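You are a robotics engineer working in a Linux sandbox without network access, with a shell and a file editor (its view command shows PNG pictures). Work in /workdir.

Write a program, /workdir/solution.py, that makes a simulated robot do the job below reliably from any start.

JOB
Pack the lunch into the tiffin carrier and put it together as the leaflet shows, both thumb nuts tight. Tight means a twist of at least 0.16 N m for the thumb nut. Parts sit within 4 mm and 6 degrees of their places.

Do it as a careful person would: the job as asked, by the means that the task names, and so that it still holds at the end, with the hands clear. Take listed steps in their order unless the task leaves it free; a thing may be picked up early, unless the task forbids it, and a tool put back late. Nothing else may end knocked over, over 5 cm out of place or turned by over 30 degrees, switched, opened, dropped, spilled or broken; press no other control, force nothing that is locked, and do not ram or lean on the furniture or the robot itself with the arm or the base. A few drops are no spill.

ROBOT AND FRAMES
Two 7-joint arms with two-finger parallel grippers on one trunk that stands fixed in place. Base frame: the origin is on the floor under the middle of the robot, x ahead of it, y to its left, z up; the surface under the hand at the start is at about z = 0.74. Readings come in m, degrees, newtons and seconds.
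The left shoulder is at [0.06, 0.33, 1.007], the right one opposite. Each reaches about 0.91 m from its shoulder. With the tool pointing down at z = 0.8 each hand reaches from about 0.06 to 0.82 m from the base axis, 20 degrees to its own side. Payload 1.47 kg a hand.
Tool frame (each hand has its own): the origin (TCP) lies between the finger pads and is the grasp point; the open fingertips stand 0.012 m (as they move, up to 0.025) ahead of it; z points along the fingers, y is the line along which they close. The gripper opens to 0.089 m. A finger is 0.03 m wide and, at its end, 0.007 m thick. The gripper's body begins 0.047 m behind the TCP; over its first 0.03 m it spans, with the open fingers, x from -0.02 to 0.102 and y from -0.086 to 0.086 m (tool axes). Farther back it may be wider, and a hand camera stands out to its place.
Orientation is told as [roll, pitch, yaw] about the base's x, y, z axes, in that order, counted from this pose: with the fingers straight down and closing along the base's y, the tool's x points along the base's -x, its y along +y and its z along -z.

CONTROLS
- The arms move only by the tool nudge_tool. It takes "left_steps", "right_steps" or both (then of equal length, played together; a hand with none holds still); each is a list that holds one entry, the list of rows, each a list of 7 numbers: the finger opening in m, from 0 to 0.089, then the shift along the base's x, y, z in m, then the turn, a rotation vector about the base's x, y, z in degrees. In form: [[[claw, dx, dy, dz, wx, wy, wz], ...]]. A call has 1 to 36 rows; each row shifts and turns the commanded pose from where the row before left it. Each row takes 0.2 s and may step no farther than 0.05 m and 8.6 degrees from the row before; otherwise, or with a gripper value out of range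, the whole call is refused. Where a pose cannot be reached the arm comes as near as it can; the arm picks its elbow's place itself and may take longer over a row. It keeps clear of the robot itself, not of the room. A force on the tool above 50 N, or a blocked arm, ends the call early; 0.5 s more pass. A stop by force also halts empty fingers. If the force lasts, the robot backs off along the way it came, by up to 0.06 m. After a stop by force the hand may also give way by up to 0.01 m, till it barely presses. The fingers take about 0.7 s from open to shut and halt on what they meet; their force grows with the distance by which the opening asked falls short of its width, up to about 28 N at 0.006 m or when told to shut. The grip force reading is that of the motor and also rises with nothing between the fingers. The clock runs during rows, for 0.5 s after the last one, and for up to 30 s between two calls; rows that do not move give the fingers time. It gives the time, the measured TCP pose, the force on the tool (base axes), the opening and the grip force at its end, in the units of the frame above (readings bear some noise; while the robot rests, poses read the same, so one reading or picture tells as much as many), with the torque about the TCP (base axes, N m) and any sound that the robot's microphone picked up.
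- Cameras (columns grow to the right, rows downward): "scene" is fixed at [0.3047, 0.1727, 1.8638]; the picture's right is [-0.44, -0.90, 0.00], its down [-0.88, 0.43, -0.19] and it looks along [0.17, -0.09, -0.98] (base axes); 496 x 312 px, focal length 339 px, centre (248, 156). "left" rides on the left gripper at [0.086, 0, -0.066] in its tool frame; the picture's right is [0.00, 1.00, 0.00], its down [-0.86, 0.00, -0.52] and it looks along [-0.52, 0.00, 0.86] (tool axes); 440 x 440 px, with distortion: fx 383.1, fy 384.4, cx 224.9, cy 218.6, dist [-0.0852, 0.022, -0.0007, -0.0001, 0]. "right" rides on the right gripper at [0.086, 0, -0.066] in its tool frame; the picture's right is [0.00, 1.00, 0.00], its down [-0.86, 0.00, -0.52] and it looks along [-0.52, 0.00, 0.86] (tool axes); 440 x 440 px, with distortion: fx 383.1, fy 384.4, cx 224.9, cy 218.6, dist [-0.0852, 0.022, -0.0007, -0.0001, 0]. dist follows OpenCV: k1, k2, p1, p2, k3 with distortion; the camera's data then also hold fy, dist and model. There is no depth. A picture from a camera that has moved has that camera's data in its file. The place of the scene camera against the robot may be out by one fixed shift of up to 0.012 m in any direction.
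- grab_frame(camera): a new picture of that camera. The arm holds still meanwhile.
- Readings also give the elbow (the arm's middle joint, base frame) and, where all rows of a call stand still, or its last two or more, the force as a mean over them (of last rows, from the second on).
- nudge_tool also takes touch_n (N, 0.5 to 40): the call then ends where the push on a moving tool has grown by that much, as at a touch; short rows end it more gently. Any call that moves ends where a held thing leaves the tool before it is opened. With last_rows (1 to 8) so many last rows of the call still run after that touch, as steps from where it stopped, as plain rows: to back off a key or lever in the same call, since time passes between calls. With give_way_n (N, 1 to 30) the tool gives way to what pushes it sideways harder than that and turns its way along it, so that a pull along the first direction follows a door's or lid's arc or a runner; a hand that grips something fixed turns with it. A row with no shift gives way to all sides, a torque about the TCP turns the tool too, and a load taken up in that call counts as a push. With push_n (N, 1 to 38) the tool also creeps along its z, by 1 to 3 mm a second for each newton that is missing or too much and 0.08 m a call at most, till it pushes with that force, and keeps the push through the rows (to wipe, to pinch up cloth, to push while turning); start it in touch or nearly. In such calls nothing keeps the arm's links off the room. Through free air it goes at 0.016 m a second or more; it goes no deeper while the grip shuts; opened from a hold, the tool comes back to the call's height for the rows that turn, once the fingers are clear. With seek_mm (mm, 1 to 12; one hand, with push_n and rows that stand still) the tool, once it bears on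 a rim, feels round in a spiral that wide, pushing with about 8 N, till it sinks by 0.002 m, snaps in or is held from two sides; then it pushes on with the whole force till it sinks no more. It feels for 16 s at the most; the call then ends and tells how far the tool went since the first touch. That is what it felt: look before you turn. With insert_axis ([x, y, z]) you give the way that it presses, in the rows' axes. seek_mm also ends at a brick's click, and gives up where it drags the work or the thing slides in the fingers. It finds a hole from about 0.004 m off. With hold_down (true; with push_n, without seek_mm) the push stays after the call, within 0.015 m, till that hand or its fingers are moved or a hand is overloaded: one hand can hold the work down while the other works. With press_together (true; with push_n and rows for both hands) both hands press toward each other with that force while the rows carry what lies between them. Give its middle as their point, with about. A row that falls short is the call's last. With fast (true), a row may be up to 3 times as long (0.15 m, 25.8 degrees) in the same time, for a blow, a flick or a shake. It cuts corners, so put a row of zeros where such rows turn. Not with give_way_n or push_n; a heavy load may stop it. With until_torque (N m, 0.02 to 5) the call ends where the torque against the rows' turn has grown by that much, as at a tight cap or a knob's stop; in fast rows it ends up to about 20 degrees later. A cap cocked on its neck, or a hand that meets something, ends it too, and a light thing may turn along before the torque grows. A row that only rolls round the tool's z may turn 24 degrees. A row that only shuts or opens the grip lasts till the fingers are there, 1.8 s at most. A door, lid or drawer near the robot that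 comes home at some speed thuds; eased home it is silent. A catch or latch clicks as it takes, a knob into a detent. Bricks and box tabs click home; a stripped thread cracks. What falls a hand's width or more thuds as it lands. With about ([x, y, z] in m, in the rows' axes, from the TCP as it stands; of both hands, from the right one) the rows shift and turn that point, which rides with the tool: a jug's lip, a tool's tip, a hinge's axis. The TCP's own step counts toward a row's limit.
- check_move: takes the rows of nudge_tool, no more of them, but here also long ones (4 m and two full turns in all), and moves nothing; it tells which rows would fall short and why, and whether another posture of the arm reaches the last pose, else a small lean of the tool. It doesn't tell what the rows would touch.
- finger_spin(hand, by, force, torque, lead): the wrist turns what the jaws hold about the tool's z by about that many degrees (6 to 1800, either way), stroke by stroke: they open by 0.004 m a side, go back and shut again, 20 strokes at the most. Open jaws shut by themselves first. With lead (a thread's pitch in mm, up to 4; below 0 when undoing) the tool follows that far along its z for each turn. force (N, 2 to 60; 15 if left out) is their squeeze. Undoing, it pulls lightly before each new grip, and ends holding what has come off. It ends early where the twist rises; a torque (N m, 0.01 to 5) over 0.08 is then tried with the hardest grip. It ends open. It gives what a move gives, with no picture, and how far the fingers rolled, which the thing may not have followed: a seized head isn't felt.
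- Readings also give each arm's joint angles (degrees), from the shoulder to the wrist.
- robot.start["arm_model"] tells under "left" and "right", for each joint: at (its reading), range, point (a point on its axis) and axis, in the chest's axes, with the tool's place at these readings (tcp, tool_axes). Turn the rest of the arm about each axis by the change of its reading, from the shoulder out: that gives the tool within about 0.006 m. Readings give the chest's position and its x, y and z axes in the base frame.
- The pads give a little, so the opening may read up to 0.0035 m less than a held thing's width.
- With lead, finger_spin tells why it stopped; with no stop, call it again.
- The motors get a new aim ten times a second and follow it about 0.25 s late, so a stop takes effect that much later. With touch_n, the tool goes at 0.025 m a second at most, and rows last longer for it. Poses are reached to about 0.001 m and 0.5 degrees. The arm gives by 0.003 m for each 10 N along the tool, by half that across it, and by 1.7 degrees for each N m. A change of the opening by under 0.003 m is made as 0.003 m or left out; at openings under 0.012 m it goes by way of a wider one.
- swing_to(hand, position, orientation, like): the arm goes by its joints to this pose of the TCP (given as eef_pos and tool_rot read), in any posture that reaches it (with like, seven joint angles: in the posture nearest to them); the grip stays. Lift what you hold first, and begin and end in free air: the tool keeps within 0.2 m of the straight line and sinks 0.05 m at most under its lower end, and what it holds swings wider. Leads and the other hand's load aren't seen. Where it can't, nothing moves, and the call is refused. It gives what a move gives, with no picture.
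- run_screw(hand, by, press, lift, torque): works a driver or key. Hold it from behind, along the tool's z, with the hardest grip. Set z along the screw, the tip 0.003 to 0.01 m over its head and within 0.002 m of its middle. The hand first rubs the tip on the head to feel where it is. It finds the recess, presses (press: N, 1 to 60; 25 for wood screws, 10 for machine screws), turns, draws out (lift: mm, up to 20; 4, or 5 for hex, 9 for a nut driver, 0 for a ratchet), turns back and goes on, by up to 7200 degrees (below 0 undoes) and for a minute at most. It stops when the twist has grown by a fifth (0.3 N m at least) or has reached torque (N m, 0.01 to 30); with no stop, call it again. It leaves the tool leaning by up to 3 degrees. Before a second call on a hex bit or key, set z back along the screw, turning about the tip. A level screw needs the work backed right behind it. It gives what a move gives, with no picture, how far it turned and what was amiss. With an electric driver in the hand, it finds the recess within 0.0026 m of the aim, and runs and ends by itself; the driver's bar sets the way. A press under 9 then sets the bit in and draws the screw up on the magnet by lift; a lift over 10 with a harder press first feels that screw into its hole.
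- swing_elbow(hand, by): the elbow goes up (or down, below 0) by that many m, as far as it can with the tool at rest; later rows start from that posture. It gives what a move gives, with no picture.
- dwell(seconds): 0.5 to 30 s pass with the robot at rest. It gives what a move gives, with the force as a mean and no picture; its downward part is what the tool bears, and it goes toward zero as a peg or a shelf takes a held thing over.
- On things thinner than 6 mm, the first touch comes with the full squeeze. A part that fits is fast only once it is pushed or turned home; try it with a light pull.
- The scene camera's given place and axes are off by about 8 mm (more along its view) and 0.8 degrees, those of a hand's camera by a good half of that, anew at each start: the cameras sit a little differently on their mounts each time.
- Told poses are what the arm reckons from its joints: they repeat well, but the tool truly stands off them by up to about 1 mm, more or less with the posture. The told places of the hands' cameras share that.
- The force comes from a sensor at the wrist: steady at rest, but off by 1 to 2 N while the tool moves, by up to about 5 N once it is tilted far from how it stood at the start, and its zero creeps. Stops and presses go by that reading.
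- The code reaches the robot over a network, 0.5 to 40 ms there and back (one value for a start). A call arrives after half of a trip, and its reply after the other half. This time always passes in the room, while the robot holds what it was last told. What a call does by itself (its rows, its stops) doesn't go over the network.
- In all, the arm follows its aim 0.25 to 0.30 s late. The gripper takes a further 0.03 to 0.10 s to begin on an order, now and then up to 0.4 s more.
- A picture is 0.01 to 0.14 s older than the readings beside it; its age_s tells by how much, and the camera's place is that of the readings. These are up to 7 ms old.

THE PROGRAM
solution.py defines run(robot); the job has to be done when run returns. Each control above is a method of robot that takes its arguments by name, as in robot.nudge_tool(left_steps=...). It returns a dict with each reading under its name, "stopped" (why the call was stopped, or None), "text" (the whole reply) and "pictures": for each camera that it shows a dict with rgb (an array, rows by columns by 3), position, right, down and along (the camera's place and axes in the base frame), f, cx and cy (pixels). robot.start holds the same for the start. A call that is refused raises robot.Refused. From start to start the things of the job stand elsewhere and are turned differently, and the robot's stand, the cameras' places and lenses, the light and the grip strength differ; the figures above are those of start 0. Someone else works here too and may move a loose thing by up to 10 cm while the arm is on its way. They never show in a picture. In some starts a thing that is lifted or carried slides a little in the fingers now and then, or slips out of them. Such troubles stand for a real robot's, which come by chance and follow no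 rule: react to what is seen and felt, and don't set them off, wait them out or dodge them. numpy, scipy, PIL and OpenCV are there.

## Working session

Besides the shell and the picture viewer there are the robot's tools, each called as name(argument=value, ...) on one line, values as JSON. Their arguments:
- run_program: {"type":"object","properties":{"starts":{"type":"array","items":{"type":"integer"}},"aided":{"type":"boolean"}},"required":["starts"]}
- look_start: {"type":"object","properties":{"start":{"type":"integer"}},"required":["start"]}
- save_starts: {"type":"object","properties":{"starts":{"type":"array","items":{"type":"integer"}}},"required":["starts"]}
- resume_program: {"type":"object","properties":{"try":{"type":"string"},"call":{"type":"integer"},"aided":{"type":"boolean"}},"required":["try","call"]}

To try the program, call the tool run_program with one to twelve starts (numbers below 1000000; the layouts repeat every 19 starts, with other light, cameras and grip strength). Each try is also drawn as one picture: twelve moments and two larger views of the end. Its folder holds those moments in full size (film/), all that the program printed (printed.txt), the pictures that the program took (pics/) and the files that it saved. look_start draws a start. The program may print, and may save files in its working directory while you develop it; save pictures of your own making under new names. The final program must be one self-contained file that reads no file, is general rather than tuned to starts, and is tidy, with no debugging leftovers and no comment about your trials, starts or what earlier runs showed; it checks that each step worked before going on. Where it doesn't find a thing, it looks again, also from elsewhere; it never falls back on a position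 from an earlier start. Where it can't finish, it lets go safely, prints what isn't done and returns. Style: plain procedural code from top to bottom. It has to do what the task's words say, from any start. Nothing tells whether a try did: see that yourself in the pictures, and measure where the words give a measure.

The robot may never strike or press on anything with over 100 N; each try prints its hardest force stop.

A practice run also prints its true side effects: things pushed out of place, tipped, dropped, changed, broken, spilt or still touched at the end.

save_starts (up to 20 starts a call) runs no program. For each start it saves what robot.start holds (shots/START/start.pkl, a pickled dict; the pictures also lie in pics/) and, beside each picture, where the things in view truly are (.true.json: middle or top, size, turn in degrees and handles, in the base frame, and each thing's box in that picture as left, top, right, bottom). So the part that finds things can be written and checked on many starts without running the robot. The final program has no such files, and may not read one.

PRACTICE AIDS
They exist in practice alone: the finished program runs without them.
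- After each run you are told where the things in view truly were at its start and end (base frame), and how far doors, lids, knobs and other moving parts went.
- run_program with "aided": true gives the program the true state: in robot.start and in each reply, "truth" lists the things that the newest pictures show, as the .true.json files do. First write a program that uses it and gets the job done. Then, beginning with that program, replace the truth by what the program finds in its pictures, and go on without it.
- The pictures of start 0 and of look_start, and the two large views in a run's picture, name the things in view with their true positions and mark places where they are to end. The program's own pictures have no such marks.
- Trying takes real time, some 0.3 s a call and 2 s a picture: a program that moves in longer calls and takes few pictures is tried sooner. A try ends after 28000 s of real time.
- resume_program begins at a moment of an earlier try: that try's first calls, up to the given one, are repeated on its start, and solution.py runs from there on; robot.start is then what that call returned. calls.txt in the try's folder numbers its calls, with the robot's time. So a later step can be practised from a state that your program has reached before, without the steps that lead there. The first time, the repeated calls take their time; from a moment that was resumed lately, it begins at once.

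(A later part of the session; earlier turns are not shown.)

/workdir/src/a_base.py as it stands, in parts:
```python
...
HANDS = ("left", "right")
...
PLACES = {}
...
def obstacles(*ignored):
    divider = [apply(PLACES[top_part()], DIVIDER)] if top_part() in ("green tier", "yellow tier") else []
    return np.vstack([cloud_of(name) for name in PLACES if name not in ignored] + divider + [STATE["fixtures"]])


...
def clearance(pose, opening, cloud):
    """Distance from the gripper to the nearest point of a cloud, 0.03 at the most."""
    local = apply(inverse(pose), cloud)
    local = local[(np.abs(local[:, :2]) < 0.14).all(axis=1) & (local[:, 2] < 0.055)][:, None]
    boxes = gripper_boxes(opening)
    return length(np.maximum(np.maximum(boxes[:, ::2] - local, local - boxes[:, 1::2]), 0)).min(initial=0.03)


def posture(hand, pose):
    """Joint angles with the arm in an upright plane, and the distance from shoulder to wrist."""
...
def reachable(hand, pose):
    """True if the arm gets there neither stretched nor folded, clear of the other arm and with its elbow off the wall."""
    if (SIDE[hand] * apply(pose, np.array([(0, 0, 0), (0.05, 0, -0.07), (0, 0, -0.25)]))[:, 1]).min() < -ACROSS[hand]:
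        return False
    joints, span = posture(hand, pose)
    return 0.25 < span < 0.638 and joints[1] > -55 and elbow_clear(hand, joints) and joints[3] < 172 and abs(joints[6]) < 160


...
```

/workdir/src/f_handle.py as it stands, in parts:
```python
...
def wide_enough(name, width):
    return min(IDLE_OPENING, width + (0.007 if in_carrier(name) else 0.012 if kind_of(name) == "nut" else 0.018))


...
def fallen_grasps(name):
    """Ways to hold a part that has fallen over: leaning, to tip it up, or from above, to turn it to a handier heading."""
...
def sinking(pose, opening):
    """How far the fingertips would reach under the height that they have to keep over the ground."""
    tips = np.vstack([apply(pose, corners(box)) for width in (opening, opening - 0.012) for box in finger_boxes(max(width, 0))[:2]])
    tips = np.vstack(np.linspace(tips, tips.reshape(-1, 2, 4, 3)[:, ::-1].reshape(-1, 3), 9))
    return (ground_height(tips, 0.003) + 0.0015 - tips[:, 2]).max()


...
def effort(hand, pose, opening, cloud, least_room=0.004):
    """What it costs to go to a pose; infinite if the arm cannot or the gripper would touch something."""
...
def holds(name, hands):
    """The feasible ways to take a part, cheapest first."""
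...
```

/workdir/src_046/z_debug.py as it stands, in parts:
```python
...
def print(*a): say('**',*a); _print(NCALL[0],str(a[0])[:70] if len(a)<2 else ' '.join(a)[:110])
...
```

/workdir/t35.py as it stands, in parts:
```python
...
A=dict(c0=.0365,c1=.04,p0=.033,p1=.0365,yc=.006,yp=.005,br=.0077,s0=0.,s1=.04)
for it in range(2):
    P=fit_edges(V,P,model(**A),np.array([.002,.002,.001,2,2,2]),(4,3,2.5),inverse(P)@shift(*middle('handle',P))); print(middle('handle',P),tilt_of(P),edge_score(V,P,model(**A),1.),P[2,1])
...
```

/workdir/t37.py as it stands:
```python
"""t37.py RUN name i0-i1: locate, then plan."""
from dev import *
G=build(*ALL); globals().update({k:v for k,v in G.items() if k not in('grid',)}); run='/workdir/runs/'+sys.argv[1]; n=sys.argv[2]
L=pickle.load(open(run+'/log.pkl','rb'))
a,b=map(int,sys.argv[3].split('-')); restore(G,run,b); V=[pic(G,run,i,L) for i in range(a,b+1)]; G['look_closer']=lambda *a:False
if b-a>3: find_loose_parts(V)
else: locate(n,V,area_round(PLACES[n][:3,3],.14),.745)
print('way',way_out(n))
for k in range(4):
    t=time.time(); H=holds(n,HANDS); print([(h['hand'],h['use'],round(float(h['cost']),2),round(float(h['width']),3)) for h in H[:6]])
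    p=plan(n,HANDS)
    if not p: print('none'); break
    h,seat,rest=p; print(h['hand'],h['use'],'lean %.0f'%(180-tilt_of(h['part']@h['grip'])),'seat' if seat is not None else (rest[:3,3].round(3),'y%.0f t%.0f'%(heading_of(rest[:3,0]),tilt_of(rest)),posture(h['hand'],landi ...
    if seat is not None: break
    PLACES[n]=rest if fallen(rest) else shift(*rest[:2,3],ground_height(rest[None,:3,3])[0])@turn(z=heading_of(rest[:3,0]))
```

```bash
cd /workdir && cat src/a_base.py
```

```text
"""Packs the lunch into the tiffin carrier and assembles it in the order of the leaflet.

Poses are 4x4 matrices in the base frame. A part's own frame has its origin in the middle of its
underside, z up and x along the line of the rods (for food: along the direction that the jaws do not close in).
"""
import itertools

import cv2
import numpy as np
from scipy.optimize import minimize
from scipy.signal import fftconvolve
from scipy.spatial import ConvexHull
from scipy.spatial.transform import Rotation

HANDS = ("left", "right")
SIDE = {"left": 1, "right": -1}
ACROSS = {"left": 0.17, "right": 0.28}  # how far a hand may cross to the side of the other one, which is parked there
SHOULDER = {hand: np.array([0.06, 0.33 * SIDE[hand], 1.007]) for hand in HANDS}
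TABLE = 0.74
BOARD_THICKNESS = 0.01
TRAVEL_HEIGHT = 1.0
IDLE_OPENING = 0.089
CAMERA = np.array([0.086, 0.0, -0.066])
SIGHT = np.array([-0.42, 0.0, 0.907])
ROD_OFFSET = 0.077
ROD_TOP = 0.1965
UP = np.array([0.0, 0.0, 1.0])
SEATS = {  # the parts in the leaflet's order, with the height of each one's underside over that of the frame
    "green tier": 0.005, "parcel 1": 0.012, "parcel 2": 0.012, "yellow tier": 0.053, "red pot": 0.06, "blue pot": 0.06,
    "pink tier": 0.101, "noodles": 0.108, "lid": 0.147, "handle": 0.143, "nut 1": 0.183, "nut 2": 0.183}

STATE = {"opening": {}, "mount": {hand: np.zeros(8) for hand in HANDS}, "gains": {hand: np.ones(3) for hand in HANDS},
         "packed": {}, "brought": {}, "surveys": 0, "boards": [], "wall": -0.475, "fixtures": np.zeros((0, 3))}
PLACES = {}


class Setback(Exception):
    """A step did not work; the caller may try it again."""


class Refusal(Setback):
    """The robot did not take an order."""


# ---------------------------------------------------------------- geometry

def shift(x=0.0, y=0.0, z=0.0):
    pose = np.eye(4)
    pose[:3, 3] = x, y, z
    return pose


def turn(x=0.0, y=0.0, z=0.0):
    """Pose turned by a rotation vector in degrees."""
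    pose = np.eye(4)
    pose[:3, :3] = cv2.Rodrigues(np.radians([x, y, z]))[0]
    return pose


def varied(pose, change):
    return pose @ shift(*change[:3]) @ turn(*change[3:])


def tool(point, heading, lean=0.0):
    """Tool pose with the camera on the side `heading`; `lean` points the fingers to that side."""
    return shift(*point) @ turn(z=heading) @ turn(x=180) @ turn(y=lean)


def apply(pose, points):
    return points @ pose[:3, :3].T + pose[:3, 3]


def inverse(pose):
    return np.linalg.inv(pose)


def heading_of(vector):
    return np.degrees(np.arctan2(vector[1], vector[0]))


def tilt_of(pose):
    return np.degrees(np.arccos(np.clip(pose[2, 2], -1, 1)))


def fallen(pose):
    return tilt_of(pose) > 45


def rotation_between(start, end):
    return Rotation.from_matrix(end[:3, :3] @ start[:3, :3].T).as_rotvec(degrees=True)


def length(vector):
    return np.linalg.norm(vector, axis=-1)


def ring(radius, z, count=24, x=0.0):
    angle = np.arange(count) * 2 * np.pi / count
    return np.c_[x + radius * np.cos(angle), radius * np.sin(angle), np.full(count, z)]


def corners(box):
    return np.array(list(itertools.product(*np.reshape(box, (3, 2)))))


def rectangle(size, z=0.0):
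    return np.array([(x * size[0] / 2, y * size[1] / 2, z) for x, y in ((1, 1), (1, -1), (-1, -1), (-1, 1))])


# ---------------------------------------------------------------- shapes

def stacked(*layers):
    return np.vstack(layers)


def both_ends(points):
    return np.vstack([points + (ROD_OFFSET, 0, 0), points - (ROD_OFFSET, 0, 0)])


SHAPES = {
    "frame": stacked(ring(0.061, 0.0, 48), both_ends(ring(0.01, 0.005, 8)),
                     *[both_ends(ring(0.003, z, 4)) for z in np.linspace(0.01, ROD_TOP, 24)]),
    "tier": stacked(*[ring(0.062, z, 64) for z in (0.0, 0.018, 0.035, 0.052)], both_ends(ring(0.009, 0.041, 8))),
    "parcel": stacked(*[corners([-0.019, 0.019, -0.026, 0.026, 0, 0.028]) * (a, b, 1) for a in (0, 1) for b in (0, 0.5, 1)]),
    "pot": stacked(ring(0.02, 0.0), ring(0.021, 0.023), ring(0.021, 0.031)),
    "noodles": stacked(*[ring(0.0265, z) * (1.66, 1, 1) for z in (0.0, 0.015, 0.03)]),
    "lid": stacked(ring(0.057, 0.0), ring(0.0622, 0.009, 48), ring(0.04, 0.014), ring(0.0104, 0.029, 8)),
    "handle": stacked(*[both_ends(ring(0.009, z, 8)) for z in (0.0, 0.02, 0.04)],
                      *[corners([x, x, -0.007, 0.007, 0.036, 0.076 if abs(x) < 0.04 else 0.04]) for x in 0.0094 * np.arange(-7, 8)]),
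    "nut": stacked(ring(0.008, 0.0, 16), ring(0.012, 0.0045), ring(0.012, 0.014)),
}
DIVIDER = np.linspace((0, -0.058, 0.025), (0, 0.058, 0.025), 30)


def kind_of(name):
    return next(word for word in name.split() if word in SHAPES)


def sort_of(name):
    return name.rstrip(" 12")


def middle(name, pose):
    return apply(pose, SHAPES[kind_of(name)][:, 2].max() / 2 * UP)


def cloud_of(name):
    return apply(PLACES[name], SHAPES[kind_of(name)])


def top_part():
    """The uppermost round part of the carrier as it stands."""
    return ["frame", *[name for name in STATE["packed"] if kind_of(name) in ("tier", "lid")]][-1]


def fingertip(opening):
    """How far the fingertips stand ahead of the TCP."""
    return 0.025 - 0.013 * (opening / 0.089) ** 3.1


def finger_boxes(opening):
    tip, inner = fingertip(opening), opening / 2
    layers = [(0.015, 0.007, tip - 0.010, tip), (0.015, 0.014, tip - 0.036, tip - 0.010),
              (0.015, 0.03, tip - 0.06, tip - 0.036), (0.01, 0.05, -0.1, tip - 0.06)]
    return [[-x, x, *sorted((side * inner, side * (inner + y))), back, front] for x, y, back, front in layers for side in (1, -1)]


def gripper_boxes(opening):
    """Boxes (x from, x to, y from, y to, z from, z to) round fingers, body, camera, its strut and the wrist."""
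    return np.array(finger_boxes(opening) + [
        [-0.025, 0.025, -0.052, 0.052, -0.08, -0.045], [-0.056, 0.038, -0.052, 0.052, -0.15, -0.078],
        [0.073, 0.109, -0.013, 0.013, -0.095, -0.059], [0.037, 0.085, -0.006, 0.006, -0.125, -0.085],
        [-0.04, 0.04, -0.04, 0.04, -0.18, -0.15], [-0.05, 0.05, -0.05, 0.05, -0.3, -0.18]])


# ---------------------------------------------------------------- room to move in

def table_height(points, margin=0.0):
    """Height of the table or board at each point, with the boards grown by a margin."""
    height = np.full(len(points), TABLE)
    for pose, size in STATE["boards"]:
        local = apply(inverse(pose), points)[:, :2]
        height[(np.abs(local) < size / 2 + margin).all(axis=1)] = TABLE + BOARD_THICKNESS
    return height


def ground_height(points, margin=0.0):
    """Height of what bears a thing at each point: the table, a board or the carrier's top."""
    height = table_height(points, margin)
    if STATE["packed"]:
        top = PLACES[top_part()]
        height[length(points[:, :2] - top[:2, 3]) < 0.062] = top[2, 3] + (0.013 if top_part() == "lid" else 0.007)
    return height


def obstacles(*ignored):
    divider = [apply(PLACES[top_part()], DIVIDER)] if top_part() in ("green tier", "yellow tier") else []
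    return np.vstack([cloud_of(name) for name in PLACES if name not in ignored] + divider + [STATE["fixtures"]])


def over_carrier(point):
    return bool(STATE["packed"]) and length(point[:2] - PLACES["frame"][:2, 3]) < 0.06


def in_carrier(name):
    return over_carrier(middle(name, PLACES[name]))


def clearance(pose, opening, cloud):
    """Distance from the gripper to the nearest point of a cloud, 0.03 at the most."""
    local = apply(inverse(pose), cloud)
    local = local[(np.abs(local[:, :2]) < 0.14).all(axis=1) & (local[:, 2] < 0.055)][:, None]
    boxes = gripper_boxes(opening)
    return length(np.maximum(np.maximum(boxes[:, ::2] - local, local - boxes[:, 1::2]), 0)).min(initial=0.03)


def posture(hand, pose):
    """Joint angles with the arm in an upright plane, and the distance from shoulder to wrist."""
    upper, fore = 0.2977, 0.3512
    z = pose[:3, 2]
    flange = pose[:3, 3] - 0.247 * z - SHOULDER[hand]
    azimuth = np.arctan2(flange[1], flange[0])
    outward = np.array([np.cos(azimuth), np.sin(azimuth), 0])
    across = np.cross([-outward[1], outward[0], 0], z)
    across = -across / length(across)
    wrist = flange - 0.076 * across
    span = length(wrist)
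    bend = np.arccos(np.clip((span ** 2 - upper ** 2 - fore ** 2) / (2 * upper * fore), -1, 1))
    shoulder = np.arctan2(wrist @ outward, wrist[2]) - np.arctan2(fore * np.sin(bend), upper + fore * np.cos(bend)) - np.radians(10.16)
    elbow = bend + np.radians(22.93)
    pitch = np.arctan2(z @ outward, z[2]) % (2 * np.pi) - shoulder - elbow
    roll = np.arctan2(np.cross(across, pose[:3, 0]) @ z, across @ pose[:3, 0])
    return np.degrees([-SIDE[hand] * azimuth, shoulder, 0, elbow, 0, pitch, -SIDE[hand] * roll]), span


def elbow_clear(hand, joints):
    """True if the elbow, which stands out behind the shoulder, keeps off the wall."""
    out = -0.295 * np.sin(np.radians(joints[1])) * np.sin(np.radians(joints[0]))
    return out < (min(0.15, -0.455 - STATE["wall"]) if hand == "right" else 0.15)


def reachable(hand, pose):
    """True if the arm gets there neither stretched nor folded, clear of the other arm and with its elbow off the wall."""
    if (SIDE[hand] * apply(pose, np.array([(0, 0, 0), (0.05, 0, -0.07), (0, 0, -0.25)]))[:, 1]).min() < -ACROSS[hand]:
        return False
    joints, span = posture(hand, pose)
    return 0.25 < span < 0.638 and joints[1] > -55 and elbow_clear(hand, joints) and joints[3] < 172 and abs(joints[6]) < 160


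# ---------------------------------------------------------------- moving

def command(name, **arguments):
    robot = STATE["robot"]
    try:
        STATE["reading"] = getattr(robot, name)(**arguments)
    except robot.Refused as refusal:
        raise Refusal(f"{name} was refused: {refusal}")
    stopped = STATE["reading"]["stopped"]
    if STATE.get("hold") and "left the tool" in str(stopped):
        raise Setback(f"the {STATE.pop('hold')['name']} slipped out of the fingers")
    return stopped


def tool_pose(hand):
    reading = STATE["reading"]
    pose = shift(*reading[hand + "_eef_pos"])
    pose[:3, :3] = Rotation.from_euler("xyz", reading[hand + "_tool_rot"], degrees=True).as_matrix()
    return pose @ turn(y=180)


def gap(hand):
    return STATE["reading"][hand + "_finger_gap"]


def play(hand, steps, **options):
    """Runs steps (shift and turn) with the hand's present opening; tells why they stopped, if they did."""
    rows = [[float(value) for value in (STATE["opening"][hand], *step)] for step in steps]
    for first in range(0, len(rows), 36):
        stopped = command("nudge_tool", **{hand + "_steps": [rows[first:first + 36]]}, **options)
        if stopped:
            return stopped
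    return None


def set_opening(hand, opening):
    STATE["opening"][hand] = opening
    play(hand, [np.zeros(6)] * 2)


def move(hand, goal, step=0.035, **options):
    """Straight move that ends at rest."""
    now = tool_pose(hand)
    change = np.r_[goal[:3, 3] - now[:3, 3], rotation_between(now, goal)]
    count = int(max(1, np.ceil(length(change[:3]) / step), np.ceil(length(change[3:]) / 7)))
    return play(hand, [change / count] * count + [np.zeros(6)], **options)


def settle(hand, goal):
    """Moves to a pose as exactly as the arm can."""
    for _ in range(4):
        if move(hand, goal, step=0.02):
            raise Setback(f"the {hand} hand met something")
        play(hand, [np.zeros(6)])
        if length(tool_pose(hand)[:3, 3] - goal[:3, 3]) < 0.0004 and length(rotation_between(tool_pose(hand), goal)) < 0.25:
            return


def swing_straight(hand, goal):
    angles = Rotation.from_matrix((goal @ turn(y=180))[:3, :3]).as_euler("xyz", degrees=True)
    try:
        stopped = command("swing_to", hand=hand, position=goal[:3, 3].tolist(), orientation=angles.tolist(),
                          like=posture(hand, goal)[0].tolist())
    except Refusal:
        stopped = move(hand, goal)
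    if length(tool_pose(hand)[:3, 3] - goal[:3, 3]) > 0.01:
        raise Setback(f"the {hand} arm did not arrive: {stopped}")


def swing(hand, goal):
    """Goes to a pose by the joints; stretches out on the way where the elbow would else graze the wall."""
    way = np.linspace(STATE["reading"][hand + "_joint angles"], posture(hand, goal)[0], 9)
    if not all(elbow_clear(hand, joints) for joints in way[1:-1]):
        outer, inner = sorted((tool_pose(hand), goal), key=lambda pose: -SIDE[hand] * pose[1, 3])
        x, y = (inner - outer)[:2, 3]
        halfway = above(hand, shift(max(x, 0.0) + 0.12, y / 2) @ outer, inner[2, 3])
        if reachable(hand, halfway):
            swing_straight(hand, halfway)
    swing_straight(hand, goal)


def above(hand, pose, height):
    """The pose raised to a height, and moved toward the shoulder or away from it if the arm needs that."""
    raised = shift(z=max(0.0, height - pose[2, 3])) @ pose
    outward = (raised[:3, 3] - SHOULDER[hand]) * (1, 1, 0)
    options = (shift(*(way * outward / length(outward))) @ raised for way in sorted(np.arange(-30, 31) * 0.005, key=abs))
    return next((option for option in options if reachable(hand, option)), raised)


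def rise(hand, height=TRAVEL_HEIGHT):
    for level in (tool_pose(hand)[2, 3] + 0.04, tool_pose(hand)[2, 3] + 0.12, height):
        if tool_pose(hand)[2, 3] < height - 0.005:
            move(hand, above(hand, tool_pose(hand), min(level, height)))


def park_pose(hand):
    return tool((0.36, 0.5, 1.08), 30) if hand == "left" else tool((0.33, max(STATE["wall"] + 0.125, -0.43), 1.12), 0)


def park(hand):
    if length(tool_pose(hand)[:3, 3] - park_pose(hand)[:3, 3]) > 0.015:
        rise(hand)
        swing(hand, park_pose(hand))


def other(hand):
    return HANDS[hand == "left"]


def travel(hand, goal, height=TRAVEL_HEIGHT):
    """Goes up, across over everything on the table, and down to the goal."""
    park(other(hand))
    rise(hand, height)
    swing(hand, above(hand, goal, height))
    if goal[2, 3] < height and move(hand, goal):
        raise Setback(f"the {hand} hand met something on its way down")


def view_poses(hand, target, count, distances=(), leans=(0, 15, 30, 45), first=0):
    """Reachable tool poses that show the target unhidden from well spread directions."""
    cloud = obstacles()
    screens = cloud[length(cloud - target) > 0.03] - target
    options = []
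    for heading, lean in itertools.product(range(first, first + 360, 20), leans):
        pose = tool((0, 0, 0), heading, lean)
        ray, eye = pose[:3, :3] @ SIGHT, pose[:3, :3] @ CAMERA
        lowest = max(0.16, (TRAVEL_HEIGHT + 0.001 + eye[2] - target[2]) / -ray[2])
        hidden = ((screens @ ray < 0) & (length(np.cross(screens, ray)) < 0.012)).sum() > 2
        for distance in distances or (lowest,):
            pose = tool(target - ray * distance - eye, heading, lean)
            inside = SIDE[hand] * (pose[1, 3] - 0.25 * pose[1, 2]) < max(SIDE[hand] * target[1] + 0.03, 0.33)
            if inside and reachable(hand, pose) and clearance(pose, IDLE_OPENING, cloud) > 0.025:
                joints = posture(hand, pose)[0]
                effort = lean / 200 + abs(joints[6]) / 900 + hidden
                options.append((pose, np.r_[ray, 0.2 * pose[:3, 0], 4 * distance * bool(distances)], effort, joints[6]))
    if len(options) < count:
        raise Setback(f"the {hand} camera cannot be brought to see {target.round(2)}")
    pairs = itertools.combinations(options, 2)
    chosen = list(max(pairs, key=lambda pair: min(0.7, length(pair[0][1] - pair[1][1])) - pair[0][2] - pair[1][2]))
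    while len(chosen) < count:
        options = [option for option in options if all(option is not c for c in chosen)]
        chosen.append(max(options, key=lambda option: min(length(option[1] - c[1]) for c in chosen) - option[2]))
    chosen.sort(key=lambda option: option[3] * (1 if STATE["reading"][hand + "_joint angles"][6] < 0 else -1))
    return [option[0] for option in chosen]
```

```bash
cd /workdir && (timeout 1500 python t_reg.py > /tmp/reg.txt 2>&1 &) ; cat src/d_find.py src/e_look.py
```

```text
# ---------------------------------------------------------------- finding things

WOOD = np.array([193.0, 160.0, 121.0])
CELL = 0.002
TABLE_AREA = ((0.16, -0.75), (1.05, 0.75))
BOARD_SIZES = ((0.34, 0.3), (0.3, 0.3))
COLOURS = {  # ranges of hue, saturation and brightness
    "wood": (-75, -38, 0.19, 0.5, 60, 400), "grey": (-180, 180, 0, 0.12, 95, 400), "dark": (-180, 180, 0, 9, 0, 105),
    "green": (-140, -95, 0.2, 9, 40, 400), "yellow": (-92, -64, 0.45, 9, 40, 400), "pink": (-30, 5, 0.2, 0.6, 40, 400),
    "leaf": (-130, -92, 0.55, 9, 20, 400), "red": (-22, 15, 0.35, 9, 20, 400), "blue": (95, 155, 0.15, 9, 30, 400),
    "straw": (-100, -45, 0.1, 0.55, 60, 400), "brown": (-50, -28, 0.42, 0.95, 30, 400),
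    "brass": (-100, -62, 0.7, 9, 20, 400)}


def coloured(view, colour):
    """Mask of the pixels of a colour."""
    image = view["image"] * STATE["gains"][view["hand"]] + 4
    red, blue = np.log(image[..., 0] / image[..., 1]), np.log(image[..., 2] / image[..., 1])
    tones = np.dstack([np.degrees(np.arctan2(blue, red)), np.hypot(red, blue), image[..., 1]])
    return cv2.inRange(tones, COLOURS[colour][::2], COLOURS[colour][1::2]) > 0


def balance_colours(hand, views):
    for _ in range(3):
        wood = np.vstack([view["image"][coloured(view, "wood") & (view["rgb"][..., 0] < 250)] for view in views])
        STATE["gains"][hand] = WOOD / np.median(wood, axis=0)


def disc(radius):
    return cv2.getStructuringElement(cv2.MORPH_ELLIPSE, (2 * int(radius) + 1,) * 2)


def stranded(view, distance):
    """Mask of areas that are pale and full of fine lines."""
    pixel = distance / view["focal"][0]
    grey = cv2.GaussianBlur(view["image"][..., 1], (0, 0), 0.7)
    lines = cv2.morphologyEx(grey, cv2.MORPH_BLACKHAT, disc(0.002 / pixel + 1)) > 0.0045 / distance * grey + 0.8
    closed = cv2.morphologyEx(lines.astype(np.uint8), cv2.MORPH_CLOSE, disc(0.005 / pixel))
    closed &= cv2.morphologyEx(coloured(view, "straw").astype(np.uint8), cv2.MORPH_CLOSE, disc(0.004 / pixel))
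    return cv2.morphologyEx(closed, cv2.MORPH_OPEN, disc(0.011 / pixel)) > 0


def mask_of(view, colour, point):
    """Soft mask of a colour, or of strands at about the distance of a point."""
    mask = stranded(view, length(view["camera"][:3, 3] - point)) if colour == "strands" else coloured(view, colour)
    return cv2.GaussianBlur(mask.astype(np.float32), (0, 0), 1.0)


def ground_grid(low, high):
    return np.dstack(np.meshgrid(np.arange(low[0], high[0], CELL), np.arange(low[1], high[1], CELL), indexing="ij"))


def edge_directions(image):
    """Per cell a complex number: its size tells how clear an edge is, its angle is twice that of the edge's normal."""
    slope = cv2.Sobel(image, -1, 0, 1) + 1j * cv2.Sobel(image, -1, 1, 0)
    return (slope ** 2).sum(axis=2) / ((np.abs(slope) ** 2).sum(axis=2) + 90 ** 2)


def mosaic(views, feature, grid, z):
    """Mean over the views of a colour, or of the edge directions, as seen on the level z."""
    points = np.c_[grid.reshape(-1, 2), np.full(grid[..., 0].size, z)]
    total, count = 0.0, 0.2
    for view in views:
        pixels = project(view, points).reshape(grid.shape)
        free = sample(view["free"], pixels)
        if feature == "circle":
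            total = total + free * edge_directions(sample(view["image"], pixels))
        else:
            total = total + free * sample(mask_of(view, feature, point_seen(view, view["centre"], z)), pixels)
        count = count + free
    return total / count


def tier_marks(colour):
    return [("circle", 0.0506, 0.058, 0.064, 1.0), (colour, 0.035, 0.045, 0.07, 1.5)]


def spot_marks(colour, z, inner, outer, weight=1.0):
    return [(colour, z, 0, inner, weight), (colour, z, outer, outer + 0.012, -1.5)]


MARKS = {  # what shows from above in a ring round a part's middle: feature, height, inner and outer radius, weight
    "green tier": tier_marks("green"), "yellow tier": tier_marks("yellow"), "pink tier": tier_marks("pink"),
    "frame": [("circle", 0.0, 0.059, 0.063, 1.5), ("dark", 0.025, 0, 0.01, -1.0), ("circle", 0.0506, 0.058, 0.064, -0.5)],
    "lid": [("circle", 0.012, 0.06, 0.064, 1.0), *spot_marks("dark", 0.03, 0.009, 0.018, 0.6)],
    "handle": spot_marks("brown", 0.0736, 0.03, 0.042, 3.0),
    "nut": [("circle", 0.013, 0.01, 0.014, 0.8), ("circle", 0.013, 0.002, 0.005, 0.5), *spot_marks("brass", 0.01, 0.011, 0.024, 0.6)],
    "parcel": spot_marks("leaf", 0.02, 0.024, 0.04), "noodles": spot_marks("strands", 0.025, 0.028, 0.052),
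    "red pot": spot_marks("red", 0.028, 0.019, 0.032), "blue pot": spot_marks("blue", 0.028, 0.019, 0.032)}


def likely_spots(name, views, grid, floor):
    """The places on a level that look most like a part from above, best first, as (x, y, likeness)."""
    offsets = CELL * (np.arange(-36, 37)[:, None] + 1j * np.arange(-36, 37))
    likeness = 0.0
    for feature, z, inner, outer, weight in MARKS[sort_of(name)]:
        kernel = (np.abs(offsets) >= inner) & (np.abs(offsets) <= outer)
        kernel = kernel / kernel.sum() * (np.exp(-2j * np.angle(offsets)) if feature == "circle" else 1)
        likeness = likeness + weight * fftconvolve(mosaic(views, feature, grid, floor + z), kernel, "same").real
    peaks = (likeness == cv2.dilate(likeness, np.ones((15, 15)))) & (likeness > 0.15)
    spots = np.c_[grid[peaks], likeness[peaks]]
    return spots[np.argsort(-spots[:, 2])]


SOFT = ("parcel", "noodles")
FALLEN = {"nut": (90, 180), "tier": (22, 90, 165), "lid": (20,)}  # tilts in which a part may lie after a fall
COLOURED = {"parcel": EDGES["parcel"], "pot": stacked(ring(0.0207, 0.0226), ring(0.0207, 0.031))}
ROUND = ("pot", "nut", "lid")
SMALL = ("parcel", "pot", "nut", "noodles")
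FREE = np.array([0.004, 0.004, 0.004, 3, 3, 4])
LEVEL = np.array([0.005, 0.005, 0, 0, 0, 6])
LYING = np.array([0.005, 0.005, 0.0002, 2, 2, 8])
ANYHOW = np.array([0.01, 0.01, 0.006, 8, 8, 8])


def leaf_image(view, point):
    """An image that is dark where the picture has the colour of a parcel's leaf."""
    leaf, closer = coloured(view, "leaf"), disc(0.005 * view["focal"][0] / length(view["camera"][:3, 3] - point))
    masks = np.dstack([leaf, leaf | coloured(view, "green")]).astype(np.float32)
    return 150 * (1 - cv2.GaussianBlur(cv2.morphologyEx(masks, cv2.MORPH_CLOSE, closer), (0, 0), 1.0))


def inside_view(view):
    """A view without what the top tier's near wall hides."""
    tier = cloud_of(top_part())[:256]
    return {**view, "free": view["free"] & (outline_mask(view, tier) <= outline_mask(view, tier[-64:]))}


def prepared(name, views, point):
    """The views that show a point; soft food has a vague outline, so for it they hold its colour or its strands."""
    if kind_of(name) in SMALL and kind_of(top_part()) == "tier" and over_carrier(point):
        views = [inside_view(view) for view in views]
    views = [view for view in views if sample(view["free"], project(view, point + ring(0.02, 0, 6))[None]).any()]
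    if kind_of(name) not in SOFT:
        return views
    return [{**view, "image": line_directions(view) if name == "noodles" else leaf_image(view, point)} for view in views]


def match(name, views, pose):
    if name == "noodles":
        return strand_score(views, pose)
    return edge_score(views, pose, edges_of(name, pose), 2.2 if kind_of(name) == "parcel" else 1.0)


def resting(name, spot, attitude):
    """Pose of a part that lies in an attitude with its mark over a spot."""
    mark = apply(attitude, MARKS[sort_of(name)][0][1] * UP)
    return shift(*(spot - (*mark[:2], apply(attitude, SHAPES[kind_of(name)])[:, 2].min()))) @ attitude


def likeliest(name, views, poses):
    """The pose that suits the pictures best, though it may be some pixels off."""
    if name == "noodles":
        return max(poses, key=lambda pose: strand_score(views, pose))
    return max(poses, key=lambda pose: sum(edge_support(view, pose, edges_of(name, pose), shifts_within(8)).max() for view in views))


def best_heading(name, views, spot, attitude=np.eye(4)):
    headings = (0,) if kind_of(name) in ROUND else range(0, 360 if tilt_of(attitude) else 180, 3)
    return likeliest(name, views, [resting(name, spot, turn(z=heading) @ attitude) for heading in headings])


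def sloped(name, pose):
    """A level pose laid onto the plane that fits the ground under it, which differs at the edge of a board."""
    points = apply(pose, SHAPES[kind_of(name)]) * (1, 1, 0)
    centre = points.mean(axis=0)
    points = np.vstack([(points - centre) * share for share in (0.3, 0.6, 0.9)])
    along_x, along_y, height = np.linalg.lstsq(points + UP, ground_height(points + centre), rcond=None)[0]
    return shift(*centre[:2], height) @ turn(np.degrees(along_y), -np.degrees(along_x)) @ turn(z=heading_of(pose[:3, 0]))


def fit_upright(name, views, start):
    """An upright part stands level unless it clearly leans; it is likelier to lean at the edge of a board."""
    level = fit_part(name, views, start, LEVEL)
    leaning = sloped(name, level)
    bonus = 0.03 if tilt_of(leaning) > 2 else 0.2
    leaning = fit_part(name, views, leaning, LYING if kind_of(name) == "nut" else FREE)
    points = apply(level, SHAPES[kind_of(name)])
    buried = (table_height(points, -0.002) - points[:, 2]).max() > 0.007
    return level if not buried and match(name, views, level) + bonus > match(name, views, leaning) else leaning


def skin(solid, random, count=300):
    """Points spread evenly over a convex solid, and the normals there."""
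    hull = ConvexHull(solid)
    triangles = solid[hull.simplices]
    areas = np.cumsum(length(np.cross(*np.diff(triangles, axis=1).swapaxes(0, 1))))
    chosen = np.searchsorted(areas, (np.arange(count) + 0.5) / count * areas[-1])
    return (random.dirichlet((1, 1, 1), count)[..., None] * triangles[chosen]).sum(axis=1), hull.equations[chosen, :3]


def evolve(merit, centre, random):
    """The best attitudes and centres for a merit: many are varied at random, and ever fewer of them go on."""
    attitudes, centres = Rotation.from_quat(random.normal(size=(512, 4))), np.tile(centre, (512, 1))
    for count, reach in [(512, 0.0)] + 5 * [(128, 0.8)] + 5 * [(64, 0.5)] + 4 * [(32, 0.3)] + 4 * [(16, 0.15)]:
        parents, broods = np.divmod(np.arange(512), 512 // count)
        steps = reach * random.normal(size=(512, 6)) * (broods[:, None] > 0)
        attitudes, centres = Rotation.from_rotvec(0.3 * steps[:, 3:]) * attitudes[parents], centres[parents] + 0.005 * steps[:, :3]
        scores = merit(attitudes, centres).reshape(count, -1)
        best = (scores.argmax(axis=1) + np.flatnonzero(broods == 0))[np.argsort(-scores.max(axis=1))]
        attitudes, centres = attitudes[best], centres[best]
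    return attitudes, centres


def fit_colour(name, views, spot):
    """Searches all attitudes for those in which a parcel, or a pot's cap, covers its colour in the pictures best."""
    random, parcel, own_middle = np.random.default_rng(0), kind_of(name) == "parcel", middle(name, np.eye(4))
    points, normals = skin(COLOURED[kind_of(name)] - own_middle, random)
    masks = [1 - view["image"][..., 0] / 150 if parcel else mask_of(view, name.split()[0], spot) for view in views]

    def cover(attitudes, centres):
        turned, total = attitudes.as_matrix().swapaxes(1, 2), 0.0
        places, facing = points @ turned + centres[:, None], normals @ turned * (parcel | (normals[:, 2:] > -0.9))
        for view, mask in zip(views, masks):
            toward = view["camera"][:3, 3] - spot
            pixels = project(view, places.reshape(-1, 3)).reshape(len(centres), -1, 2)
            total += (sample((mask - 0.4) * view["free"], pixels) * np.maximum(0, facing @ toward / length(toward))).sum(axis=1)
        return total
    attitudes, centres = evolve(cover, evolve(cover, spot + 0.02 * UP, random)[1][0], random)
    return [shift(*centre) @ turn(*attitude) @ shift(*-own_middle) for centre, attitude in zip(centres, attitudes.as_rotvec(degrees=True))]


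def fit_fallen(name, views, spot):
    """Fits of the ways in which a part may lie after a fall, or lean on something."""
    kind = kind_of(name)
    ways = [[resting(name, spot, turn(z=heading) @ turn(x=tilt)) for heading in range(0, 360, 30)] for tilt in FALLEN.get(kind, ())]
    if kind == "nut":
        return [fit_part(name, views, start, LYING, (16, 8, 6, 4, 2.5)) for starts in ways for start in starts]
    if kind == "handle":
        ways = [[shift(z=higher) for higher in (0, 0.007, 0.014, 0.025)] @ best_heading(name, views, spot, turn(x=92))]
    poses = fit_colour(name, views, spot) if kind in COLOURED else []
    for starts in ways:
        fits = [fit_part(name, views, start, ANYHOW, (36, 14, 9, 6, 4, 2.5)[kind == "handle":]) for start in starts]
        poses += sorted(fits, key=lambda pose: match(name, views, pose))[-2:]
    if kind == "tier":
        poses = [likeliest(name, views, [pose @ turn(z=angle) for angle in range(0, 180, 3)]) for pose in poses]
    return [fit_part(name, views, pose, FREE, (6, 4, 3, 2.5)) for pose in poses]


def band_evidence(views, pose):
    """Above zero if the views that face a parcel's top show the band that runs across it; its underside has none."""
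    points = apply(pose, np.array([(x, y, 0.0295) for y in np.linspace(-0.007, 0.007, 29) for x in np.linspace(-0.009, 0.009, 7)]))
    evidence = 0.0
    for view in views:
        red, green, _ = sample(view["rgb"], project(view, points).reshape(29, 7, 2)).mean(axis=1).T + 1
        toward = view["camera"][:3, 3] - pose[:3, 3]
        evidence += max(0.0, toward @ pose[:3, 2] / length(toward) - 0.15) * ((red / green).max() - np.median(red / green) - 0.07)
    return evidence


def banded_side_up(views, pose):
    """A parcel's outline is the same either way up; its band tells which way it lies."""
    return max((pose, pose @ shift(z=0.0297) @ turn(y=180)), key=lambda option: band_evidence(views, option))


def examine(name, views, spot):
    """The best fitting way for a part to lie at a spot, and how well it fits."""
    views = prepared(name, views, spot + 0.01 * UP)
    if len(views) < 2:
        return np.eye(4), 0.0
    poses = [fit_upright(name, views, best_heading(name, views, spot))]
    if kind_of(name) == "nut":  # looks much the same upside down
        poses.append(fit_part(name, views, resting(name, spot, turn(x=180)), LEVEL))
    if max(match(name, views, pose) for pose in poses) < (0.8 if kind_of(name) in SMALL else 0.6):
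        poses += fit_fallen(name, views, spot)
    pose, score = max(((pose, match(name, views, pose) - 0.1 * (45 < tilt_of(pose) < 179.9)) for pose in poses), key=lambda fit: fit[1])
    return banded_side_up(views, pose) if kind_of(name) == "parcel" else pose, score


def find_boards(views, grid, evidence):
    """Pose and size of each board; `evidence` is high for their colour and low for the table's."""
    offsets = CELL * (np.arange(-125, 126)[:, None] + 1j * np.arange(-125, 126))
    options, boards = [], []
    for size, heading in itertools.product(BOARD_SIZES, range(-24, 25, 3)):
        local = offsets * np.exp(-1j * np.radians(heading))
        outside = np.maximum(np.abs(local.real) - size[0] / 2, np.abs(local.imag) - size[1] / 2)
        likeness = fftconvolve(evidence, -np.sign(outside) * (np.abs(outside) < 0.03), "same")
        peaks = likeness == cv2.dilate(likeness, np.ones((101, 101)))
        options += [(value, size, shift(*spot, TABLE) @ turn(z=heading)) for value, spot in zip(likeness[peaks], grid[peaks])]
    for _ in BOARD_SIZES:
        _, size, pose = max(options, key=lambda option: option[0])
        options = [option for option in options if option[1] != size and length(option[2][:3, 3] - pose[:3, 3]) > 0.28]
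        points = rectangle(size, BOARD_THICKNESS)
        edges = stacked(*[line_edge(start, end, 40) for start, end in zip(points, np.roll(points, 1, axis=0))])
        boards.append((fit_edges(views, pose, edges, LEVEL, (8, 5, 3)), np.array(size)))
    return boards


def map_table(views):
    """Finds the two boards, the wall at the table's right end, and the leaflet that rises where the bare table ends ahead."""
    grid = ground_grid(*TABLE_AREA)
    wood = mosaic(views, "wood", grid, TABLE)
    STATE["boards"] = find_boards(views, grid, mosaic(views, "grey", grid, TABLE + BOARD_THICKNESS) - wood)
    boards = ground_height(np.c_[grid.reshape(-1, 2), np.zeros(wood.size)]).reshape(wood.shape) > TABLE
    table = cv2.morphologyEx((wood > 0.3).astype(np.uint8), cv2.MORPH_OPEN, disc(8)) | boards
    beyond = cv2.morphologyEx(1 - table, cv2.MORPH_OPEN, np.ones((65, 65))) > 0
    row, column = np.argwhere(boards).mean(axis=0).astype(int)
    wall = np.median([grid[0, np.flatnonzero(line[:column]).max(initial=0), 1] for line in beyond[row - 40:row + 40]])
    fronts = [grid[row + np.append(beyond[row:, index], True).argmax() - 1, index] for index in range(0, wood.shape[1], 10)]
    ramp = [(x + 0.19 * share, y, TABLE + 0.27 * share) for x, y in fronts for share in np.linspace(0, 1, 17) if x > grid[row, 0, 0] + 0.1]
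    STATE["wall"] = wall = max(wall, min(pose[1, 3] for pose, _ in STATE["boards"]) - 0.38)
    STATE["fixtures"] = stacked(ramp, [(x, wall, z) for x in np.arange(0.1, 0.9, 0.02) for z in np.arange(TABLE, 1.4, 0.02)])


def vacant(spot, name):
    """True if no other known part lies at a spot, or only the carrier that the part may have got into."""
    others = [other for other in PLACES if other != name and other not in STATE["packed"] and other != "frame"]
    others += [other for other in STATE["packed"] if sort_of(other) == sort_of(name)]
    return all(cv2.pointPolygonTest(cv2.convexHull(cloud_of(other)[:, :2].astype(np.float32)), spot[:2].tolist(), False) < 0 for other in others)


def share_of(colour, views, points):
    return np.mean([sample(mask_of(view, colour, points[0]), project(view, points)[None]) for view in views])


def brightness(view, points):
    return np.median(sample(view["image"], project(view, points)[None]).sum(axis=2))


def genuine(name, views, pose):
    """False where the fit of a tier or the lid has caught on another round part, or where a parcel lies upside down."""
    views = prepared(name, views, middle(name, pose))
    if name == "lid":
        knob, face = apply(pose, ring(0.005, 0.029)), apply(pose, ring(0.03, 0.014))
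        return any(sample(view["free"], project(view, knob)[None]).all() and brightness(view, knob) < 0.58 * brightness(view, face) for view in views)
    if kind_of(name) == "parcel":
        return banded_side_up(views, pose) is pose
    if kind_of(name) == "tier" and views:
        return max(("green", "yellow", "pink"), key=lambda colour: share_of(colour, views, apply(pose, ring(0.061, 0.025, 90)))) in name
    return bool(views)


def footing(name, x, y):
    """The point on which a part would rest at a spot; the top tier bears a large one on its rim."""
    height = ground_height(np.array([[x, y, 0]]))[0]
    on_rim = kind_of(name) not in SMALL and kind_of(top_part()) == "tier" and height > TABLE + BOARD_THICKNESS
    return np.array([x, y, height + 0.043 * on_rim])


def locate(name, views, area, floor=TABLE + 0.005):
    """Searches an area for a part and notes its pose; tells whether it was found."""
    levels = (floor, floor - 0.06) if name == "handle" else (floor,)  # its wooden bar lies low once it has fallen over
    spots = [spot for level in levels for spot in likely_spots(name, views, ground_grid(*area), level) if vacant(spot, name)]
    fits = [(None, 0.0)]
    for x, y, likeness in sorted(spots, key=lambda spot: -spot[2])[:3]:
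        pose, score = examine(name, views, footing(name, x, y))
        fits.append((pose, score + 0.15 * min(likeness, 1) if score > 0.45 and genuine(name, views, pose) and vacant(middle(name, pose), name) else 0.0))
        if fits[-1][1] > 0.75:
            break
    pose, score = max(fits, key=lambda fit: fit[1])
    if score > 0.58:
        PLACES[name] = pose
    return score > 0.58


def area_round(point, reach):
    return point[:2] - reach, point[:2] + reach


# ---------------------------------------------------------------- looking round

SURVEY = {  # places of the camera over the table: x, y, heading, lean
    "left": ((0.55, 0.5, 19, 10), (0.55, 0.31, -2, 10), (0.55, 0.12, -23, 10), (0.72, 0.12, -18, 26), (0.72, 0.31, -2, 26), (0.72, 0.5, 14, 26)),
    "right": ((0.58, 0.02, 34, 5), (0.58, -0.15, 19, 5), (0.52, -0.24, 90, 5), (0.56, -0.3, 3, 10),
              (0.72, -0.3, 3, 26), (0.72, -0.13, 17, 26), (0.72, 0.04, 29, 26))}
SEARCH_ORDER = ("green tier", "pink tier", "yellow tier", "lid", "frame", "handle", "noodles",
                "parcel 1", "parcel 2", "blue pot", "red pot", "nut 1", "nut 2")


def pictures_from(hand, poses):
    views = []
    for pose in poses:
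        travel(hand, pose)
        views.append(take_picture(hand))
    return views


def survey():
    """Pictures of the whole table, from a little elsewhere each time."""
    offset = 0.015 * ((STATE["surveys"] + 1) % 3 - 1)
    STATE["surveys"] += 1
    return [view for hand in HANDS for view in pictures_from(
        hand, [tool((x + offset, y + offset, 1.17), heading, lean) @ shift(*-CAMERA) for x, y, heading, lean in SURVEY[hand]])]


def calibrate(hand, views):
    """Measures how a hand's camera sits, on a tier or the lid that stands level and handy."""
    grid, options = ground_grid(*TABLE_AREA), []
    for name in ("green tier", "yellow tier", "pink tier", "lid"):
        for x, y, likeness in likely_spots(name, views, grid, TABLE + 0.005)[:3]:
            inner, outer = (ground_height(np.array([[x, y, 0]]), margin)[0] for margin in (-0.02, 0.075))
            awkward = abs(length(SHOULDER[hand][:2] - (x, y)) - 0.48) + 0.3 * (inner != outer) + (SIDE[hand] * y < 0)
            if likeness > (0.55 if name == "lid" else 0.85):
                options.append((awkward - 2 * min(likeness, 0.9), name, x, y, inner))
    for _, name, *spot in sorted(options)[:3]:
        pose, edges = shift(*spot), EDGES["lid"] if name == "lid" else RIM
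        poses = view_poses(hand, apply(pose, edges[:, :3].mean(axis=0)), 8, (0.18, 0.36), (-10, 5, 20, 35, 45))
        close = pictures_from(hand, poses)
        showing = [view for view in views if len(visible_edges(view, pose, edges)[0]) > 0.7 * len(edges)]
        if fit_mount(hand, close + showing, pose, edges) > 0.55:
            return
        STATE["mount"][hand] = np.zeros(8)
    raise Setback(f"the {hand} camera could not be measured")


def look_closer(name, views):
    """Takes near views of the spots that look most like a part, and of the carrier; tells whether it was found at one."""
    spots = [spot for spot in likely_spots(name, views, ground_grid(*TABLE_AREA), TABLE + 0.005) if vacant(spot, name)][:3]
    for x, y, _ in spots + [PLACES["frame"][:3, 3] for _ in range(bool(STATE["packed"]))]:
        hand, spot = HANDS[int(y < 0.05)], footing(name, x, y)
        try:
            if locate(name, pictures_from(hand, view_poses(hand, spot + 0.02 * UP, 3)), area_round(spot, 0.08), spot[2]):
                return True
        except Setback as setback:
            print(f"No near view: {setback}.")
    return False


def find_loose_parts(views):
    """Finds afresh all that is not packed; a part may also have dropped onto the carrier."""
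    loose = [name for name in SEARCH_ORDER if name not in STATE["packed"] and (name != "frame" or not STATE["packed"])]
    last_seen = {name: PLACES.pop(name) for name in loose if name in PLACES}
    for name in loose:
        if not locate(name, views, TABLE_AREA) and STATE["packed"]:
            centre = PLACES["frame"][:3, 3]
            locate(name, views, area_round(centre, 0.09), footing(name, *centre[:2])[2])
    for name in loose:
        if name not in PLACES and not look_closer(name, views) and name in last_seen:
            PLACES[name] = last_seen[name]


def explore():
    views = survey()
    for hand in HANDS:
        balance_colours(hand, [view for view in views if view["hand"] == hand])
    map_table(views)
    for x, y, _ in likely_spots("frame", views, ground_grid(*TABLE_AREA), TABLE + 0.005)[:1]:
        STATE["fixtures"] = stacked(STATE["fixtures"], *[ring(ROD_OFFSET, z, 24, x) + (0, y, TABLE) for z in np.linspace(0, ROD_TOP, 12)])
    for hand in HANDS:
        if not STATE["mount"][hand].any():
            calibrate(hand, [view for view in views if view["hand"] == hand])
    views = [aimed(view) for view in views]
    map_table(views)
    find_loose_parts(views)
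    missing = [name for name in SEARCH_ORDER if name not in PLACES]
    if missing:
        raise Setback("not found: " + ", ".join(missing))


def look_at(hand, name):
    """Finds a loose part from close by; returns the views."""
    centre = middle(name, PLACES[name])
    views = pictures_from(hand, view_poses(hand, centre, 3 if name == "frame" else 2))
    if not locate(name, views, area_round(centre, 0.14), footing(name, *centre[:2])[2]):
        showing = prepared(name, views, centre)
        pose = fit_part(name, showing, PLACES[name], FREE)
        if match(name, showing, pose) < 0.5:
            raise Setback(f"the {name} is not where it was")
        PLACES[name] = pose
    return views


def place_carrier(pose):
    PLACES["frame"] = pose
    PLACES.update({name: pose @ seat for name, seat in STATE["packed"].items()})


def find_carrier(views, area):
    """Finds the carrier where it was, else in an area by its uppermost part; if that is covered, the rods have to do."""
    def fitted(start):
        for edges, doubt in ((edges_of("frame", start), 0.0), (carrier_edges((), 0.155), 0.16)):
            pose = fit_edges(views, start, edges, LEVEL, (12, 8, 6, 4, 3, 2.5))
            yield edge_score(views, pose, edges, 2.0) - doubt, pose @ turn(z=180 * (pose[:3, 0] @ PLACES["frame"][:3, 0] < 0))
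    fits, level = list(fitted(PLACES["frame"])), PLACES["frame"][2, 3]
    if fits[0][0] < 0.8:
        mark = "handle" if "handle" in STATE["packed"] else top_part()
        for x, y, _ in likely_spots(mark, views, ground_grid(*area), level + SEATS.get(mark, 0.005))[:2]:
            fits += fitted(best_heading("frame", views, np.array([x, y, table_height(np.array([[x, y, 0]]))[0]])))
    score, pose = max(fits, key=lambda fit: fit[0])
    if score > 0.54:
        place_carrier(pose)
    return score > 0.54


def measure_carrier(hand):
    """Measures where the rods stand, as this hand sees them; returns the views."""
    for _ in range(3):
        before = PLACES["frame"][:3, 3]
        views = pictures_from(hand, view_poses(hand, before + 0.15 * UP, 3, (0.23,), (-10, 0, 10)))
        if not find_carrier(views, area_round(before, 0.15)):
            break
        if length(PLACES["frame"][:3, 3] - before) < 0.03:
            place_carrier(fit_edges(views, PLACES["frame"], carrier_edges((), 0.11), LEVEL / 3, (3, 2.5, 2)))
            return views
    raise Setback("the carrier is not where it was")
```

```bash
cd /workdir && timeout 550 python t37.py 047_start60 "parcel 2" 77-78 2>&1 | cut -c1-260
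```

```text
way [0. 0. 0.]
[('left', 'turn', 1.94, 0.028), ('left', 'turn', 1.97, 0.028), ('right', 'turn', 2.04, 0.028), ('right', 'turn', 2.05, 0.028), ('left', 'turn', 2.11, 0.028), ('left', 'turn', 2.15, 0.028)]
left turn lean 11 (array([0.579, 0.216, 0.771]), 'y-81 t78', array([ 13.,  24.,   0., 117.,   0.,  39., -60.])) 4.2s
[('left', 'turn', 1.58, 0.028), ('left', 'turn', 1.58, 0.028), ('left', 'turn', 1.6, 0.028), ('left', 'turn', 1.6, 0.038), ('left', 'turn', 1.6, 0.038), ('left', 'turn', 1.61, 0.038)]
left turn lean 12 (array([0.579, 0.216, 0.772]), 'y-73 t90', array([ 13.,  24.,   0., 117.,   0.,  39., -60.])) 1.2s
[('left', 'turn', 1.37, 0.028), ('left', 'turn', 1.37, 0.028), ('left', 'turn', 1.39, 0.028), ('left', 'turn', 1.43, 0.028), ('left', 'turn', 1.44, 0.028), ('left', 'turn', 1.46, 0.028)]
left turn lean 0 (array([0.579, 0.216, 0.772]), 'y-73 t90', array([ 13.,  24.,   0., 117.,   0.,  39., -60.])) 1.2s
[('left', 'turn', 1.37, 0.028), ('left', 'turn', 1.37, 0.028), ('left', 'turn', 1.39, 0.028), ('left', 'turn', 1.43, 0.028), ('left', 'turn', 1.44, 0.028), ('left', 'turn', 1.46, 0.028)]
left turn lean 0 (array([0.579, 0.216, 0.772]), 'y-73 t90', array([ 13.,  24.,   0., 117.,   0.,  39., -60.])) 1.2s
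```

```bash
cd /workdir && cat > /tmp/t.py <<'EOF'
import sys; sys.argv=['x','047_start60','parcel 2','77-78']
sys.path.insert(0,'/workdir')
src=open('/workdir/t37.py').read().replace('range(4)','range(2)')
exec(src)
print(PLACES[n].round(3))
cloud=obstacles(n)
for part,pose,width,use,cost in fallen_grasps(n):
    if use=='tip':
        op=wide_enough(n,width); lift=sinking(pose,op)
        print(width,cost,'lift',lift,[ (h,reachable(h,pose),clearance(pose,op,cloud),effort(h,pose,op,cloud),posture(h,pose)) for h in HANDS])
print([(h['hand'],h['use'],round(float(h['cost']),2)) for h in holds(n,HANDS)])
EOF
timeout 550 python /tmp/t.py 2>&1 | cut -c1-700
```

```text
way [0. 0. 0.]
[('left', 'turn', 1.94, 0.028), ('left', 'turn', 1.97, 0.028), ('right', 'turn', 2.04, 0.028), ('right', 'turn', 2.05, 0.028), ('left', 'turn', 2.11, 0.028), ('left', 'turn', 2.15, 0.028)]
left turn lean 11 (array([0.579, 0.216, 0.771]), 'y-81 t78', array([ 13.,  24.,   0., 117.,   0.,  39., -60.])) 4.8s
[('left', 'turn', 1.58, 0.028), ('left', 'turn', 1.58, 0.028), ('left', 'turn', 1.6, 0.028), ('left', 'turn', 1.6, 0.038), ('left', 'turn', 1.6, 0.038), ('left', 'turn', 1.61, 0.038)]
left turn lean 12 (array([0.579, 0.216, 0.772]), 'y-73 t90', array([ 13.,  24.,   0., 117.,   0.,  39., -60.])) 1.8s
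[[ 0.24   0.153 -0.959  0.579]
 [-0.809 -0.515 -0.284  0.216]
 [-0.537  0.843 -0.     0.772]
 [ 0.     0.     0.     1.   ]]
[('left', 'turn', 1.37), ('left', 'turn', 1.37), ('left', 'turn', 1.39), ('left', 'turn', 1.43), ('left', 'turn', 1.44), ('left', 'turn', 1.46), ('right', 'turn', 1.61), ('right', 'turn', 1.61), ('left', 'turn', 1.63), ('left', 'turn', 1.63), ('left', 'turn', 1.64), ('right', 'turn', 1.67), ('right', 'turn', 1.68), ('left', 'turn', 1.72), ('left', 'turn', 1.73), ('right', 'turn', 1.83), ('left', 'turn', 1.94), ('right', 'turn', 1.95)]
```

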